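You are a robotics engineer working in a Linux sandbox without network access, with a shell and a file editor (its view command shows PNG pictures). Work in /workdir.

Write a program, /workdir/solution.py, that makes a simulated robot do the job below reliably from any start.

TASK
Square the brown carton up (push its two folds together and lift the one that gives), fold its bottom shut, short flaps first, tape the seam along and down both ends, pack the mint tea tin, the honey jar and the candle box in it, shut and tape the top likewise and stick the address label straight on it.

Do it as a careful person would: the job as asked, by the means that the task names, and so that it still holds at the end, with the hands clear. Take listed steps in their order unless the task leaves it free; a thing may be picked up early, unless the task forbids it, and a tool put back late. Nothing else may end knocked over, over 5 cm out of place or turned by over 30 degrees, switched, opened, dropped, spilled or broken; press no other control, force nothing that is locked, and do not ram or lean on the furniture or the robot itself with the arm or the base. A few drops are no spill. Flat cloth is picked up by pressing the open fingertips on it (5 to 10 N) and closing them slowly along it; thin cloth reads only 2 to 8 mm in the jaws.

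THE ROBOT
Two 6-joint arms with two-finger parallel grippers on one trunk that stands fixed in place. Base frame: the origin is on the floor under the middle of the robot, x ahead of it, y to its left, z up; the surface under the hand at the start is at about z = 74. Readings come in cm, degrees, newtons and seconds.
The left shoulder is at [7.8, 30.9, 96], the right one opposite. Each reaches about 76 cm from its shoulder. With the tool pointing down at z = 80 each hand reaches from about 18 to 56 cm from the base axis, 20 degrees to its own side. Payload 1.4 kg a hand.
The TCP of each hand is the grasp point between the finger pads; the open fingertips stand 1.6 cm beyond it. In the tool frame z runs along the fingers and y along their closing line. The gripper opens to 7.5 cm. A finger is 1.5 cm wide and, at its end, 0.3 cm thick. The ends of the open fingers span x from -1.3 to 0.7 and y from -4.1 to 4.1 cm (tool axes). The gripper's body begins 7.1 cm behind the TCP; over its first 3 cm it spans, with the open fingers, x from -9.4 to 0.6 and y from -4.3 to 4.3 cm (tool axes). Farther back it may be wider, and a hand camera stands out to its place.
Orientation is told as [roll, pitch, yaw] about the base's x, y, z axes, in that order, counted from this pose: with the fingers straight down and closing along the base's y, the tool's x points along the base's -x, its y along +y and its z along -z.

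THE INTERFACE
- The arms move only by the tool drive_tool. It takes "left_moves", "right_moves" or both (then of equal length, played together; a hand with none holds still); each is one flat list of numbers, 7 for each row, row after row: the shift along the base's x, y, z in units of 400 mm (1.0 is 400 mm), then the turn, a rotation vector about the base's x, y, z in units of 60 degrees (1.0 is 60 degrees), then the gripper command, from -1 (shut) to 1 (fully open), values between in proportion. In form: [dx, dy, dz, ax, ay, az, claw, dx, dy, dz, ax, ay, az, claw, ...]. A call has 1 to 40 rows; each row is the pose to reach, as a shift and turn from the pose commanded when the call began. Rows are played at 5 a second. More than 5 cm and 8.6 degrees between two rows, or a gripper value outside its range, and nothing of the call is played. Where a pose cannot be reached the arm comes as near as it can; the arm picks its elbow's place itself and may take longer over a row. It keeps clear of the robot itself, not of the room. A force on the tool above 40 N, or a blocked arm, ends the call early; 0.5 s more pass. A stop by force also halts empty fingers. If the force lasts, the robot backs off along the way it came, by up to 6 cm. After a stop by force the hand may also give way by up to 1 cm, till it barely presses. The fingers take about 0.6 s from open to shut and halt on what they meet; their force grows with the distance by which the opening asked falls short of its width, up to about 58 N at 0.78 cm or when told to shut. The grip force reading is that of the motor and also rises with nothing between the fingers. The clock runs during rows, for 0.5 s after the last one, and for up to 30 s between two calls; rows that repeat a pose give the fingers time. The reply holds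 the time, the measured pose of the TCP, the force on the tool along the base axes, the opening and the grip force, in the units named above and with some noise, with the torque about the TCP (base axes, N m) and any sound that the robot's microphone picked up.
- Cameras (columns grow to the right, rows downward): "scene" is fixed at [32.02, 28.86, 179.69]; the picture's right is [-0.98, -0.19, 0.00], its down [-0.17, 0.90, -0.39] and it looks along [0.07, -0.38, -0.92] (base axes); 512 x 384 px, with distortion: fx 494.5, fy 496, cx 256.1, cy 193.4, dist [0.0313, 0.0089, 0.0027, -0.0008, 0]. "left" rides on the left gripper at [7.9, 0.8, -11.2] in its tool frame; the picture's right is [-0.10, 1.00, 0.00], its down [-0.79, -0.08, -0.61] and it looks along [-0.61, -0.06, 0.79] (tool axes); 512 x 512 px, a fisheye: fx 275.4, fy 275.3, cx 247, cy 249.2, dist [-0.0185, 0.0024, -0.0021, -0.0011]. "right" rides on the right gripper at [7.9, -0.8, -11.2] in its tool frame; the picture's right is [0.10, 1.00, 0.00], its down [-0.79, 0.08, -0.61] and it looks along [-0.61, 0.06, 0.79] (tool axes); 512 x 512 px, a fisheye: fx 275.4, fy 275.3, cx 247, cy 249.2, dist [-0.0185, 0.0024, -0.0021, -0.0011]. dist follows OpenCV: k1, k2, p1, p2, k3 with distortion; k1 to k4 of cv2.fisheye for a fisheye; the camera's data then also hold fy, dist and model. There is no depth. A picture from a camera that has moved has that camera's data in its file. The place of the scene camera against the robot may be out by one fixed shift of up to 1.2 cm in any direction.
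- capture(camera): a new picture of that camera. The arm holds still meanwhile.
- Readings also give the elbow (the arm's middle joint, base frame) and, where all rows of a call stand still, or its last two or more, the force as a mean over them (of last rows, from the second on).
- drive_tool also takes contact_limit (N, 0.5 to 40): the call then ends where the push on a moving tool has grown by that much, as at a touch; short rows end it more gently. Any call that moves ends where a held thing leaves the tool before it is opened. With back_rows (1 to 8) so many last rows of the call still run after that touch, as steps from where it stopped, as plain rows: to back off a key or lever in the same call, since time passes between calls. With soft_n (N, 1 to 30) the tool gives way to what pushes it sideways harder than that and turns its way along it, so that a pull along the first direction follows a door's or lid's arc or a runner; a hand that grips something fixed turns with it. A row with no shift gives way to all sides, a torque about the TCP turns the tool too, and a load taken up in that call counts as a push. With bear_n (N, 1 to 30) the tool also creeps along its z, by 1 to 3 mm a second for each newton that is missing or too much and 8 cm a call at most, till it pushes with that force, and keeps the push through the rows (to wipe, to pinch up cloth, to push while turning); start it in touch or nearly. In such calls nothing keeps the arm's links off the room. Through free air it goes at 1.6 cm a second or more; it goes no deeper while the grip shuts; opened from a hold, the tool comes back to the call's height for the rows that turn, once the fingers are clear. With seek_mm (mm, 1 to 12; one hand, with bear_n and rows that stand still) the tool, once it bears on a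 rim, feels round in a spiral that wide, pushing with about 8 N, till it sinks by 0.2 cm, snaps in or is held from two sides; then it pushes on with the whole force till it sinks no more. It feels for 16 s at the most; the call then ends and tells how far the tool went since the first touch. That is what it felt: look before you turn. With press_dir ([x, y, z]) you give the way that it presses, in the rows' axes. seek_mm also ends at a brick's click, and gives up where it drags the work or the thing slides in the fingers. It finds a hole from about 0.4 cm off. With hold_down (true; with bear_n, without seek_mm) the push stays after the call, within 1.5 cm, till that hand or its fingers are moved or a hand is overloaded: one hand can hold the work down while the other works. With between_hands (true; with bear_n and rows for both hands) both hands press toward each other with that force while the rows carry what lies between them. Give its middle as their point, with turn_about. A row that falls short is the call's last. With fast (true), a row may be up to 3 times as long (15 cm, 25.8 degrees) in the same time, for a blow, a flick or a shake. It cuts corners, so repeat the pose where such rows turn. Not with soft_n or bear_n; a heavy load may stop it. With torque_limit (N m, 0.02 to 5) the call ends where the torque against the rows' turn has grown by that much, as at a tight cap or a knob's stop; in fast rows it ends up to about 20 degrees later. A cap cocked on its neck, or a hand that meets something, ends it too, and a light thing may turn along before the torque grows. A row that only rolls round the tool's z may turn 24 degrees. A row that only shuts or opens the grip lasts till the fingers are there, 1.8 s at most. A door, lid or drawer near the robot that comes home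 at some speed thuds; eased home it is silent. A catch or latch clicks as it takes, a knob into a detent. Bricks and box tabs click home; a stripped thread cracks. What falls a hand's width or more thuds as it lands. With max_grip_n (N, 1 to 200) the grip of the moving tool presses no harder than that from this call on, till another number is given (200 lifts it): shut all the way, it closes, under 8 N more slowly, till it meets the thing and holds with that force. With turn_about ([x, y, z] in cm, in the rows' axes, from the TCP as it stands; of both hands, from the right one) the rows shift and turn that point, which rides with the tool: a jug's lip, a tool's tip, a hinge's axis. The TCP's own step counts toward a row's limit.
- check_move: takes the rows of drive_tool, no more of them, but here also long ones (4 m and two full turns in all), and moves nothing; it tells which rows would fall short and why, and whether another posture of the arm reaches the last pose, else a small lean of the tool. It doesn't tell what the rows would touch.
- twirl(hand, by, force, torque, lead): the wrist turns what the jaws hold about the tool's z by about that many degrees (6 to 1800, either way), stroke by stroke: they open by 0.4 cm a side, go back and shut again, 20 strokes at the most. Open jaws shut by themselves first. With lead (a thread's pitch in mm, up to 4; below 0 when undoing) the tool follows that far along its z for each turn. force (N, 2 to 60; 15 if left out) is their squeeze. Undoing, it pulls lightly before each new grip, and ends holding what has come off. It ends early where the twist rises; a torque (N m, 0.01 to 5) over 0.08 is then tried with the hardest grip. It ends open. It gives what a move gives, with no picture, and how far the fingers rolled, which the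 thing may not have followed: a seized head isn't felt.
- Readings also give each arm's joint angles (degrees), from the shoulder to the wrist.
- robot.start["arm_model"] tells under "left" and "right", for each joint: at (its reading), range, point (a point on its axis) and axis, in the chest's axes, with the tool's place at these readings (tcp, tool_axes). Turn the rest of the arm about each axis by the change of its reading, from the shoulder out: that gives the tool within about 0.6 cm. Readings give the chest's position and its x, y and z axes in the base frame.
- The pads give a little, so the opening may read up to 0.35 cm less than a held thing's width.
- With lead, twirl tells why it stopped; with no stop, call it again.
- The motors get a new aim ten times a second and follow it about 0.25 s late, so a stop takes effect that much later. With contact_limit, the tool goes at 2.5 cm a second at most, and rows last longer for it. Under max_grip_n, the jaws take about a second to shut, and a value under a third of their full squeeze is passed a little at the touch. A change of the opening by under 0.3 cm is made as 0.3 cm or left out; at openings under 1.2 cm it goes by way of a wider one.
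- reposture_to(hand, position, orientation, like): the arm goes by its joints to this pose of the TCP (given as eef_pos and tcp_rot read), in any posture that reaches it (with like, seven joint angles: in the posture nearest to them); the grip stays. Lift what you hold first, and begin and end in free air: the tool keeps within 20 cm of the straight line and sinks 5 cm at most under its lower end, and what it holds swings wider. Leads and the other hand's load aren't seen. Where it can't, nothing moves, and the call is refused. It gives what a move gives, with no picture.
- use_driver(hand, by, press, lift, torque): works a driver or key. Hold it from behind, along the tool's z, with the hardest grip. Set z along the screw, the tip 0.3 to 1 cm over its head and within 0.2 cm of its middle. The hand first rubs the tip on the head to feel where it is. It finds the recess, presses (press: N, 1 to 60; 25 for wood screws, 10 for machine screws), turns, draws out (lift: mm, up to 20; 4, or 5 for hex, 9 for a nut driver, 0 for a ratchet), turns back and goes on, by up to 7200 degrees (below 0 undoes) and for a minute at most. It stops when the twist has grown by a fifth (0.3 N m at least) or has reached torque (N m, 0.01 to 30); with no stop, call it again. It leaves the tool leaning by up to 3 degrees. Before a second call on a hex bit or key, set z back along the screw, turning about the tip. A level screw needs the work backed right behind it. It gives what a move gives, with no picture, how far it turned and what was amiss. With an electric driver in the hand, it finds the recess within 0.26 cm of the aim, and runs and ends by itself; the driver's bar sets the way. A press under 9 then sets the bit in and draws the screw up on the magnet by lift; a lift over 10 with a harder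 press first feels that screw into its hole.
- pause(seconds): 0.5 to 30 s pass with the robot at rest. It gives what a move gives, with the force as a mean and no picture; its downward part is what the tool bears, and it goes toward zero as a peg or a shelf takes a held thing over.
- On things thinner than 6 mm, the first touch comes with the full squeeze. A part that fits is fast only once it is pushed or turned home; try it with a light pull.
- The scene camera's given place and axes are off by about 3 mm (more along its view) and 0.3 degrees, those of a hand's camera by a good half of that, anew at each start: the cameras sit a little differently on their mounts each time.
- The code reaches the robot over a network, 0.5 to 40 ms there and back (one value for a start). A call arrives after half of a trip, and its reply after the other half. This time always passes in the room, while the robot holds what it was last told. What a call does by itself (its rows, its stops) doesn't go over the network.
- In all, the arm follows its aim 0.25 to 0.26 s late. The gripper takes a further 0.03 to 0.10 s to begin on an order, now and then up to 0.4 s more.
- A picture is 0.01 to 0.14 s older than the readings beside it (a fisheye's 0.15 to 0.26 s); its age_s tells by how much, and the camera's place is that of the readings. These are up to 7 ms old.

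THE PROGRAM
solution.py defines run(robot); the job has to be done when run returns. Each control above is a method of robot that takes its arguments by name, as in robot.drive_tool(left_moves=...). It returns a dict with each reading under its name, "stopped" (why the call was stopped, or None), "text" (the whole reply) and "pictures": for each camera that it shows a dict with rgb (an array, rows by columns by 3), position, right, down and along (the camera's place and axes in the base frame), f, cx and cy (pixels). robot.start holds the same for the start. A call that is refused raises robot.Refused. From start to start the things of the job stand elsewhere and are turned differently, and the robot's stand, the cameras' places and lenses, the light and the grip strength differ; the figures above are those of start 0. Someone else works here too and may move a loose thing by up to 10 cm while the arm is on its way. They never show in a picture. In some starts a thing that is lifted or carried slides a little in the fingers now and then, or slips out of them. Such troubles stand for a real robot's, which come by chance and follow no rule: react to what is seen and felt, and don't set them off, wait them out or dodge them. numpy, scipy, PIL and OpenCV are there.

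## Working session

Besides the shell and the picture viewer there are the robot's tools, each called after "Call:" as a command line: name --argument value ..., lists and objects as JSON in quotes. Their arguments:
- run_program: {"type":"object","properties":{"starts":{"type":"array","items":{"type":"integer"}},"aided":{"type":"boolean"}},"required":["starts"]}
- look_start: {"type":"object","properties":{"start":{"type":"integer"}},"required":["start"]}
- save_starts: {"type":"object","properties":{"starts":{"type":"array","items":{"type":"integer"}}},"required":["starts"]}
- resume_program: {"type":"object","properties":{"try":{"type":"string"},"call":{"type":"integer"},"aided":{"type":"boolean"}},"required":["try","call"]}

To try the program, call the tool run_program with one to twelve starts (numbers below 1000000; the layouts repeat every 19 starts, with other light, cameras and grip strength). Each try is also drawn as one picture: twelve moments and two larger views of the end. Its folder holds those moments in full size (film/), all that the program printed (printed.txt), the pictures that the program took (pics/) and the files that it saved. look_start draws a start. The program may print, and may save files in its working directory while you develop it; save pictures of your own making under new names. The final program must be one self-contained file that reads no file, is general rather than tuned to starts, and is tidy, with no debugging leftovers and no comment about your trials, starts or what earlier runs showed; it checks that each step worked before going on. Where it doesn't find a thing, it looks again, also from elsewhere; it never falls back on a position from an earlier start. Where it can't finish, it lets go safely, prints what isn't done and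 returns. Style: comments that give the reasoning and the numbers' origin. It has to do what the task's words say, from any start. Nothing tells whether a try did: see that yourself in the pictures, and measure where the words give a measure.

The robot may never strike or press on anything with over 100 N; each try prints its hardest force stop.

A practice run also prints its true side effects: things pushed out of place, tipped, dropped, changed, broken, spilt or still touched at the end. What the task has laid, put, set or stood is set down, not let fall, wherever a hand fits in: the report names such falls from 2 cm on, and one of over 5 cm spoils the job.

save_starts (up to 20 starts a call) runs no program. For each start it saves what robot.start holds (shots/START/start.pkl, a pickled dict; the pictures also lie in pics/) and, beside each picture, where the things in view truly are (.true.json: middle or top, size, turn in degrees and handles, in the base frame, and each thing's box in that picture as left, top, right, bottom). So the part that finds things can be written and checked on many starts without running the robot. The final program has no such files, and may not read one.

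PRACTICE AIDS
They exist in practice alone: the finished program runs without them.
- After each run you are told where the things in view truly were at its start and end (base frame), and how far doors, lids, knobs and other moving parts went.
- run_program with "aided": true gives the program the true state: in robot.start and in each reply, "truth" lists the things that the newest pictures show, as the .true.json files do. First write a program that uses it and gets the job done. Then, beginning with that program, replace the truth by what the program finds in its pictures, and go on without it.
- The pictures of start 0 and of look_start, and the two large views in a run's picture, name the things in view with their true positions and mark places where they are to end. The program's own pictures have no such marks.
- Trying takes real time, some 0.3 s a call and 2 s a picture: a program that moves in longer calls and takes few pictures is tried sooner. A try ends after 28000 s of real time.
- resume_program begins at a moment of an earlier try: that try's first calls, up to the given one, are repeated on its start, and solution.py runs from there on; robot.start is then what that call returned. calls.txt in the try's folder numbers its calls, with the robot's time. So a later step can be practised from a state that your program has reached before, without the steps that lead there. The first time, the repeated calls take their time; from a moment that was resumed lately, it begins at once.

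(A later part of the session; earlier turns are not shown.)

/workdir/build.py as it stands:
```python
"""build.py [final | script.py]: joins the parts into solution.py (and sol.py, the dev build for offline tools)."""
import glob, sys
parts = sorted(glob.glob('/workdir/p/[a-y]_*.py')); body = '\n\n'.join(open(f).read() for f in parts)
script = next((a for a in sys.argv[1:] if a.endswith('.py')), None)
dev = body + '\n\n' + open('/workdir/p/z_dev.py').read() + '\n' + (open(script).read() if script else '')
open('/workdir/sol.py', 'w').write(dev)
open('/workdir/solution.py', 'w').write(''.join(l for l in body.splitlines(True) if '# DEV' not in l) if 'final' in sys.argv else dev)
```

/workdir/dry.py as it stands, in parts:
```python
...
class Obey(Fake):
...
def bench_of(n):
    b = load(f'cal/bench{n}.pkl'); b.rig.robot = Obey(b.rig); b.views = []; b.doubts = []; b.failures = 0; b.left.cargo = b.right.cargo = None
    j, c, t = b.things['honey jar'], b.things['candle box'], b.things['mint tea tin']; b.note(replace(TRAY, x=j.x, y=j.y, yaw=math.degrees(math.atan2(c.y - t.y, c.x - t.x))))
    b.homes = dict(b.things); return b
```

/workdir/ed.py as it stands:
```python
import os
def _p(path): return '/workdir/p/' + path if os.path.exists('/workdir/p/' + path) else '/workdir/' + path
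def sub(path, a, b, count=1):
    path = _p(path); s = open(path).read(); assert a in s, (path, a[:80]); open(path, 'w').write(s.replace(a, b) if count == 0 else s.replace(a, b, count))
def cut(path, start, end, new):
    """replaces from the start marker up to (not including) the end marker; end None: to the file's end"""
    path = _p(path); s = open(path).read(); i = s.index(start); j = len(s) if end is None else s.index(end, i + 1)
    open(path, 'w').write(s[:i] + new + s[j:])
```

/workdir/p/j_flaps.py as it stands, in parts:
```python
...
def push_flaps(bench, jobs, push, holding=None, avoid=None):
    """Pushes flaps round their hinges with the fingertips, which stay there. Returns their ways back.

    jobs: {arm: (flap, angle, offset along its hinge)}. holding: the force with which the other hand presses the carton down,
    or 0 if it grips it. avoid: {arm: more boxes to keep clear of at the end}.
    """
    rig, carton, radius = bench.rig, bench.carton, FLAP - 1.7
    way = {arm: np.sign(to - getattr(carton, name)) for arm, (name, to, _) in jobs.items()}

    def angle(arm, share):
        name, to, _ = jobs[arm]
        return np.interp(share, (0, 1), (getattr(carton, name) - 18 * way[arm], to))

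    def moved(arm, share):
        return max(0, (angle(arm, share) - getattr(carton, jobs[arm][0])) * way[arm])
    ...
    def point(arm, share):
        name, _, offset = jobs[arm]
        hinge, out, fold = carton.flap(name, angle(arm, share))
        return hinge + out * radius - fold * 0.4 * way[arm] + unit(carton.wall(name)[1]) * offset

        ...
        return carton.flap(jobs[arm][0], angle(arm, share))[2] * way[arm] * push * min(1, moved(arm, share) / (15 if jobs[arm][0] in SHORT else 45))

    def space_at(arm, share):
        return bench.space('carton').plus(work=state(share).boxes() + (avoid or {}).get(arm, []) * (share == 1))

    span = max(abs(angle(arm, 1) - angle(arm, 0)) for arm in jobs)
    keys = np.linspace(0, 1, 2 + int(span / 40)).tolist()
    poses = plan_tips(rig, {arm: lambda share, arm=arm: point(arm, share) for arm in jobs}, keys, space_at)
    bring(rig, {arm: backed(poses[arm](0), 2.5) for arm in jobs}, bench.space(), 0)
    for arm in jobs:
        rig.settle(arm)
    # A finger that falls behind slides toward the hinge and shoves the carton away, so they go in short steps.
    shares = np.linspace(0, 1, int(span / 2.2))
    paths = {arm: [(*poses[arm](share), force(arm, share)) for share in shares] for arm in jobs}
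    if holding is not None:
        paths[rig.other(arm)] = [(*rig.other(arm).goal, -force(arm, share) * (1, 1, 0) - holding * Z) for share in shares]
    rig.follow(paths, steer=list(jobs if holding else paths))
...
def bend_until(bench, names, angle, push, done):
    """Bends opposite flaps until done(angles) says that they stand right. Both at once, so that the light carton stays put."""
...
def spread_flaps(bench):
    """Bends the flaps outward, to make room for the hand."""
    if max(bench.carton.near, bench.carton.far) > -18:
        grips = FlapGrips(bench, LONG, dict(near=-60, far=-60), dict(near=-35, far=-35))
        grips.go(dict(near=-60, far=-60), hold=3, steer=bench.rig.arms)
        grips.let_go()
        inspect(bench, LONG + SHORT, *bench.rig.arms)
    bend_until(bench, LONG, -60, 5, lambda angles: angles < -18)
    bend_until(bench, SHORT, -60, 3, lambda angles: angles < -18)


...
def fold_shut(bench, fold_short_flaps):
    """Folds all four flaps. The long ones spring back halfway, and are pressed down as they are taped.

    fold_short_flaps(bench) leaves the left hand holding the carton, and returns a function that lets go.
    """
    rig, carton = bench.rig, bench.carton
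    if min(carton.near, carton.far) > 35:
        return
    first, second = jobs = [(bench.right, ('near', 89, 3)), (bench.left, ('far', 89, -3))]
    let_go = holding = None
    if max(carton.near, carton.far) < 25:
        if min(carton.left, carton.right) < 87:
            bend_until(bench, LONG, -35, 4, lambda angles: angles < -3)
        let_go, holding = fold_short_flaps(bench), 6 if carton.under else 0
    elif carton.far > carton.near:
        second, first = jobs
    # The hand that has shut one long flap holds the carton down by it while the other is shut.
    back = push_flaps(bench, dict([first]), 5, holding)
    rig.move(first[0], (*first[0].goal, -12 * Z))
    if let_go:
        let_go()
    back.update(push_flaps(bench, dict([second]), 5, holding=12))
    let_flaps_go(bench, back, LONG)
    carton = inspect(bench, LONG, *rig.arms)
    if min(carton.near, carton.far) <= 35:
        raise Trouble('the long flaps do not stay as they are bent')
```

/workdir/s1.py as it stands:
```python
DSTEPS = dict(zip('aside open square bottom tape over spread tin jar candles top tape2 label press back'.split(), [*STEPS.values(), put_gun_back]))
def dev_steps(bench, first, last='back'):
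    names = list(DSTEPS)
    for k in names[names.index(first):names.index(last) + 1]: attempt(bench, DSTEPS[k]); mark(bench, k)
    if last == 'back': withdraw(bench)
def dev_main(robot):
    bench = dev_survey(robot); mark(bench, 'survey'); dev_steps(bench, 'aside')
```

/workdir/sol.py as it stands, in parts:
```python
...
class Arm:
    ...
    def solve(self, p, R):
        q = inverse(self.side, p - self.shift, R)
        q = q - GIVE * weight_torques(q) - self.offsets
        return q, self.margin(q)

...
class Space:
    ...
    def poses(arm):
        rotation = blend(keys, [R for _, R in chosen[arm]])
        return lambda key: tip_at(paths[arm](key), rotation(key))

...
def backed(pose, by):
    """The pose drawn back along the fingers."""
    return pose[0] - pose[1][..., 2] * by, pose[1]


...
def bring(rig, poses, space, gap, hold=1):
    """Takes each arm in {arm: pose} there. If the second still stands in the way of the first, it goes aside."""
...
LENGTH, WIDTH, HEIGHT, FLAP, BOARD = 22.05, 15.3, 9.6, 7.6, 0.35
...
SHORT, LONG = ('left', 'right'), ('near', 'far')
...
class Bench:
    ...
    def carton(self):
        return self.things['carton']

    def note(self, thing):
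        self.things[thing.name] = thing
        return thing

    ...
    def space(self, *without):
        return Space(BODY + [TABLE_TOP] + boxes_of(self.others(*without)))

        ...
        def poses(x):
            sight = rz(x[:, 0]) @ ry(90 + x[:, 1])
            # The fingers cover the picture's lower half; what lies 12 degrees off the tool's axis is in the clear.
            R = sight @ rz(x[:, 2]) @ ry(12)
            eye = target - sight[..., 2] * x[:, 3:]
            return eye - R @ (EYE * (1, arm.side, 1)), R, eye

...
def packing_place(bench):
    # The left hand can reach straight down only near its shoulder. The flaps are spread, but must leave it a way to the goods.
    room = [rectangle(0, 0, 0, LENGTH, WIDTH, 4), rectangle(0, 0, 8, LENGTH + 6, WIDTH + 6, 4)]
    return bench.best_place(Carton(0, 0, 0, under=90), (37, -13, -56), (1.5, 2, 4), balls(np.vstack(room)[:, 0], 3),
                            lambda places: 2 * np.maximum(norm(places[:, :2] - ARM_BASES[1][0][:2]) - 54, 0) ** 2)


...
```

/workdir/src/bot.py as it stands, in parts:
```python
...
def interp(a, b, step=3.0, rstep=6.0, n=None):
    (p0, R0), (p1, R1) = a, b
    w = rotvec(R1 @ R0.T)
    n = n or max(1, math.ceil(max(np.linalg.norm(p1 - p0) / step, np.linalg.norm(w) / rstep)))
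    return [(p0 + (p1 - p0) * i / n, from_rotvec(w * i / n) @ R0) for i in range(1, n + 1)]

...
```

```bash
cd /workdir && (python3 t2.py 0 top -v > a.txt 2>&1 &  python3 t2.py 18 spread -v > b.txt 2>&1; wait); sed -n '/MARK jar/,$p' a.txt | head -22 | sed 's/      m/ m/g' | cut -c1-200;  sed -n '/MARK over/,$p' b.txt | sed 's/      m/ m/g' | cut -c1-200; sed -n '/^Q_MIN/,/^def chain/p;/^def inverse/,/^def [a-hj-z]/p;/^def search/,/^# ---/p' p/a_base.py
```

```text
MARK jar 30
 m 12 c 0.8 m 7 c 2.3 m 30 c -0.7 m 17 c -0.5  pack candle box left [ -73.3    5.3    1.4    1.4 -111.9  -14.9  -10.     1.3    4. ] 91
MARK candles 31
  place carton 38.8 -16.7 -55.4 cost 6.1
 m 37 c 4.4 m 22 c 9.0 m 27 c 2.9 m 11 c 8.3  hand pair left [ 1.6 34.1  0.1  3.5  2.9] 3
 m 15 c 4.9 m 22 c 2.5 m 34 c 6.4 m 38 c 9.0  hand pair right [ 0.1  0.5 -0.9  3.5  0.4] 0
 m 37 c 4.3 m 22 c 9.0 m 27 c 2.9 m 10 c 8.2  hand pair left [ 1.3 34.4  0.4  3.5  1. ] 3
 m 15 c 4.8 m 21 c 2.6 m 34 c 6.7 m 38 c 9.0  hand pair right [-0.  -0.  -0.2  3.5  0. ] 0
  tips left cost 17 [[0.35, -0.68, -0.64], [0.16, -0.62, -0.77]]
  tips right cost 16 [[0.21, 0.92, -0.34], [0.05, 0.17, -0.98]]
  tips left cost 16 [[0.1, -0.86, -0.5], [0.16, -0.62, -0.77]]
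  tips right cost 18 [[0.21, 0.92, -0.34], [0.05, 0.17, -0.98]]
  !! RETRY the right arm cannot reach [ 48. -32.  88.] ['fold_top', 'fold_shut', 'fold_short_top_flaps', 'push_flaps', 'bring', 'travel']
  place carton 38.8 -16.8 -55.6 cost 6.1
  tips left cost 17 [[0.35, -0.68, -0.64], [0.16, -0.62, -0.77]]
  tips right cost 16 [[0.21, 0.92, -0.34], [0.05, 0.17, -0.98]]
  tips left cost 16 [[0.1, -0.86, -0.5], [0.16, -0.62, -0.77]]
  tips right cost 18 [[0.21, 0.92, -0.34], [0.05, 0.17, -0.98]]
  !! RETRY the right arm cannot reach [ 48. -32.  88.] ['fold_top', 'fold_shut', 'fold_short_top_flaps', 'push_flaps', 'bring', 'travel']
  place carton 38.8 -16.8 -55.6 cost 6.1
  tips left cost 17 [[0.35, -0.68, -0.64], [0.16, -0.62, -0.77]]
  tips right cost 16 [[0.21, 0.92, -0.34], [0.05, 0.17, -0.98]]
MARK over 22
 m 45 c 1.9 m 35 c 6.6 m 18 c 6.1 m 11 c 9.0  hand pair left [ 0.4 35.5  0.6  3.5  0.7] 3
 m 25 c -0.4 m 11 c 3.6 m 22 c 1.2 m 25 c 4.8  hand pair right [ 3.9 29.8 -0.4  2.6  6.3] 41
 m 46 c 2.7 m 35 c 6.7 m 18 c 6.0 m 12 c 9.0  hand pair left [ 1.2 34.3  0.3  3.5  2.6] 3
 m 23 c -0.5 m 9 c 3.0 m 19 c 1.0 m 29 c 4.5  hand pair right [ 3.9 26.4 -0.1  3.2  0. ] 42
  tips left cost 9 [[-0.11, -0.33, -0.94], [-0.28, -0.2, -0.94]]
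  tips right cost 1 [[0.0, 0.0, -1.0], [0.0, 0.0, -1.0]]
  tips left cost 1 [[0.17, 0.0, -0.98], [-0.14, 0.1, -0.98]]
  tips right cost 1 [[-0.14, 0.1, -0.98], [0.0, 0.0, -1.0]]
MARK spread 27
def search(cost, low, high, tries=3000, rounds=5):
    """Least cost within bounds, by random tries that narrow round the best few. cost takes rows of parameters."""
    low, high = vec(*low), vec(*high)
    x = RANDOM.uniform(low, high, (tries, len(low)))
    f = cost(x)
    for i in range(rounds):
        best = np.argsort(f)[:max(2, 24 >> i)]
        spread = np.minimum(high - low, 90) * 0.12 * 0.65 ** i
        new = np.clip(x[RANDOM.choice(best, 240)] + RANDOM.normal(0, spread, (240, len(low))), low, high)
        x, f = np.vstack([x[best], new]), np.r_[f[best], cost(new)]
    return x[f.argmin()], f.min()


# ---------------------------------------------------------------- kinematics
Q_MIN, Q_MAX = vec(-148, -88, 2, -88, 2, -118), vec(173, 118, 175, 88, 178, 118)
DOWN = np.diag([-1.0, 1.0, -1.0])      # the tool's axes at roll = pitch = yaw = 0
TIP = vec(-0.3, 0, 1.6)                # the middle of the fingers' ends, in the tool frame


def shoulder(side):
    return vec(6, 30 * side, 96)


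def chain(side, q):
def inverse(side, p, R):
    """Joint angles for tool poses, elbow up. Out of reach the elbow comes out straight."""
    wrist = p + R @ WRIST - shoulder(side)
    azimuth = np.degrees(np.arctan2(wrist[..., 1], wrist[..., 0]))
    swing, z = rz(azimuth), R[..., 2]
    pitch = (np.degrees(np.arctan2(dot(z, swing[..., 0]), z[..., 2])) + 30) % 360 - 30
    q5 = 90 + side * np.degrees(np.arcsin(np.clip(dot(z, swing[..., 1]), -1, 1)))
    axis5 = (swing @ ry(pitch))[..., 0]
    q6 = side * np.degrees(np.arctan2(dot(axis5, R[..., 1]), dot(axis5, R[..., 0])))
    out = np.hypot(wrist[..., 0], wrist[..., 1]) - 2 - WRIST_LINK * sin(pitch)
    up = wrist[..., 2] - WRIST_LINK * cos(pitch)
    bend = np.degrees(np.arccos(np.clip((out ** 2 + up ** 2 - UPPER_ARM ** 2 - FOREARM ** 2) / (2 * UPPER_ARM * FOREARM), -1, 1)))
    q2 = np.degrees(np.arctan2(out, up) - np.arctan2(FOREARM * sin(bend), UPPER_ARM + FOREARM * cos(bend)))
    q3 = bend + ELBOW_BEND
    return np.stack([-side * azimuth, q2, q3, pitch - q2 - q3, q5, q6], -1)


def weight_torques(q):
```

```bash
cd /workdir && python3 - <<'E'
from ed import *
sub('j_flaps.py','rig, carton, radius = bench.rig, bench.carton, FLAP - 1.7','rig, carton = bench.rig, bench.carton')
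sub('j_flaps.py','''        return hinge + out * radius''','''        # A flap that leans toward the finger is met by its edge.
        radius = FLAP - np.interp(angle(arm, share) * way[arm], (-55, -20), (0.4, 1.7))
        return hinge + out * radius''')
sub('j_flaps.py','''    bring(rig, {arm: backed(poses[arm](0), 2.5) for arm in jobs}, bench.space(), 0)''','''    starts = {arm: backed(poses[arm](0), 2.5) for arm in jobs}
    bring(rig, {arm: start if arm.solve(*start)[1] > 1 else poses[arm](0) for arm, start in starts.items()}, bench.space(), 0)''')
E
python3 build.py s1.py; cat > t3.py <<'E'
from dry import *
sol.flaps_text = lambda: ''; sol.flap_angle = lambda v, c, n, a, b: (getattr(c, n), 1); Obey.pause = lambda s, **k: None
for n in map(int, sys.argv[1:]):
    b = bench_of(n); b.note(packing_place(b)); c = b.carton
    try: bend_until(b, LONG, -60, 5, lambda a: a < -18)
    except Trouble as e: print(e)
    b.note(replace(c, near=-35, far=-35, left=-34, right=-34)); fold_shut(b, fold_short_top_flaps)
E
(python3 t3.py 0 1 > a.txt 2>&1 &  python3 t3.py 18 8 > b.txt 2>&1; wait); cat a.txt b.txt | grep -v FLAPS | cut -c1-100
```

```text
  place carton 36.3 -16.2 -57.2 cost 10.4
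  tips right cost 14 [[0.11, 0.33, -0.94], [0.05, 0.17, -0.98]]
  tips left cost 1 [[0.33, -0.37, -0.87], [0.46, -0.2, -0.87]]
  tips right cost 11 [[0.11, 0.33, -0.94], [-0.14, 0.1, -0.98]]
  tips left cost 1 [[0.33, -0.37, -0.87], [0.46, -0.2, -0.87]]
  tips left cost 7 [[0.1, -0.86, -0.5], [0.16, -0.62, -0.77]]
  tips right cost 17 [[0.16, 0.75, -0.64], [0.05, 0.17, -0.98]]
  tips left cost 7 [[0.1, -0.86, -0.5], [0.16, -0.62, -0.77]]
  tips right cost 17 [[0.16, 0.75, -0.64], [0.05, 0.17, -0.98]]
  tips right cost 4 [[0.33, 0.37, -0.87], [0.51, 0.39, -0.77]]
  tips left cost 3 [[-0.1, -0.86, -0.5], [-0.05, -0.64, -0.77]]
  place carton 36.6 -13.9 -55.1 cost 0.4
  tips right cost 18 [[0.11, 0.33, -0.94], [0.05, 0.17, -0.98]]
  tips left cost 1 [[0.33, -0.37, -0.87], [0.46, -0.2, -0.87]]
  tips right cost 4 [[0.05, 0.17, -0.98], [-0.14, 0.1, -0.98]]
  tips left cost 5 [[0.33, -0.37, -0.87], [0.46, -0.2, -0.87]]
  tips left cost 8 [[0.1, -0.86, -0.5], [0.16, -0.62, -0.77]]
  tips right cost 24 [[0.16, 0.75, -0.64], [0.11, 0.33, -0.94]]
  tips left cost 8 [[0.1, -0.86, -0.5], [0.16, -0.62, -0.77]]
  tips right cost 24 [[0.16, 0.75, -0.64], [0.11, 0.33, -0.94]]
  tips right cost 4 [[0.33, 0.37, -0.87], [0.51, 0.39, -0.77]]
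  tips left cost 3 [[-0.1, -0.86, -0.5], [-0.05, -0.64, -0.77]]
  place carton 37.1 -13.0 -56.2 cost 0.0
  tips right cost 22 [[0.11, 0.33, -0.94], [-0.14, 0.1, -0.98]]
  tips left cost 1 [[0.33, -0.37, -0.87], [0.46, -0.2, -0.87]]
  tips right cost 11 [[0.28, 0.2, -0.94], [0.0, 0.0, -1.0]]
  tips left cost 9 [[0.35, -0.54, -0.77], [0.51, -0.39, -0.77]]
  tips left cost 7 [[0.1, -0.86, -0.5], [0.16, -0.62, -0.77]]
  tips right cost 50 [[0.16, 0.75, -0.64], [0.33, 0.37, -0.87]]
  tips left cost 9 [[0.1, -0.86, -0.5], [-0.05, -0.76, -0.64]]
  tips right cost 19 [[0.16, 0.75, -0.64], [-0.14, 0.1, -0.98]]
  tips right cost 4 [[0.33, 0.37, -0.87], [0.51, 0.39, -0.77]]
  tips left cost 3 [[-0.1, -0.86, -0.5], [-0.05, -0.64, -0.77]]
  place carton 35.5 -15.6 -54.8 cost 3.3
  tips right cost 18 [[0.11, 0.33, -0.94], [0.05, 0.17, -0.98]]
  tips left cost 0 [[0.46, -0.2, -0.87], [0.46, -0.2, -0.87]]
  tips right cost 12 [[-0.11, 0.33, -0.94], [-0.14, 0.1, -0.98]]
  tips left cost 0 [[0.46, -0.2, -0.87], [0.46, -0.2, -0.87]]
  tips left cost 8 [[0.1, -0.86, -0.5], [0.16, -0.62, -0.77]]
  tips right cost 24 [[0.16, 0.75, -0.64], [0.33, 0.37, -0.87]]
  tips left cost 8 [[0.1, -0.86, -0.5], [0.16, -0.62, -0.77]]
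  tips right cost 24 [[0.16, 0.75, -0.64], [0.33, 0.37, -0.87]]
  tips right cost 3 [[0.51, 0.39, -0.77], [0.51, 0.39, -0.77]]
  tips left cost 3 [[-0.1, -0.86, -0.5], [-0.05, -0.64, -0.77]]
```

```bash
cd /workdir && python3 - <<'E'
from ed import *
cut('j_flaps.py','''    if max(bench.carton.near, bench.carton.far) > -18:''','''    bend_until(bench, LONG, -60''','')
E
python3 build.py s1.py; python3 t2.py 0 | cut -c1-400; df -h /workdir | tail -1; du -sh runs; cat sm.sh
```

```text
0 47s  @40,-30,-89(2) @42,-63,18(2) asid| @41,-30,-89(2) 12/2 open| @38,-21,-56(0) 12 8 6 9 4 squa| @38,-20,-56(0) 4 2/2 bott| 0 0 tape| 0 @36,-16,-55(11) 3 over| 1/1 spre| 1 tin| 7 jar| 85 cand| @38,-16,-55(6) 3 0 3 0 2/2 top| 0 1 tape| 4 2002 labe| 1 pres| back|
/dev/vda        252G  3.5G   78G   5% /
1.3G	runs
#!/bin/bash
# sm.sh RUN [STARTS]: marks and retries
r=$(printf %03d $1); shift
for d in $(ls -d runs/${r}_start* | sort -V); do s=${d##*start}; if [ $# -gt 0 ] && [[ ! " $* " =~ " $s " ]]; then continue; fi
echo "== $s: $(grep -a "^MARK" $d/out.txt | awk '{printf "%s:%s ", $2, $4}')"
awk '/^\[[0-9]+\]/{n=$1} /^MARK/{m=$2} /RETRY|Error|^NOT DONE/{print "   ", m, n, substr($0, 1, 250)}' $d/out.txt | sed 's/  !! RETRY//; s/hand out of reach, approached as far as the arm can//' | head -${H:-8}
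done
```

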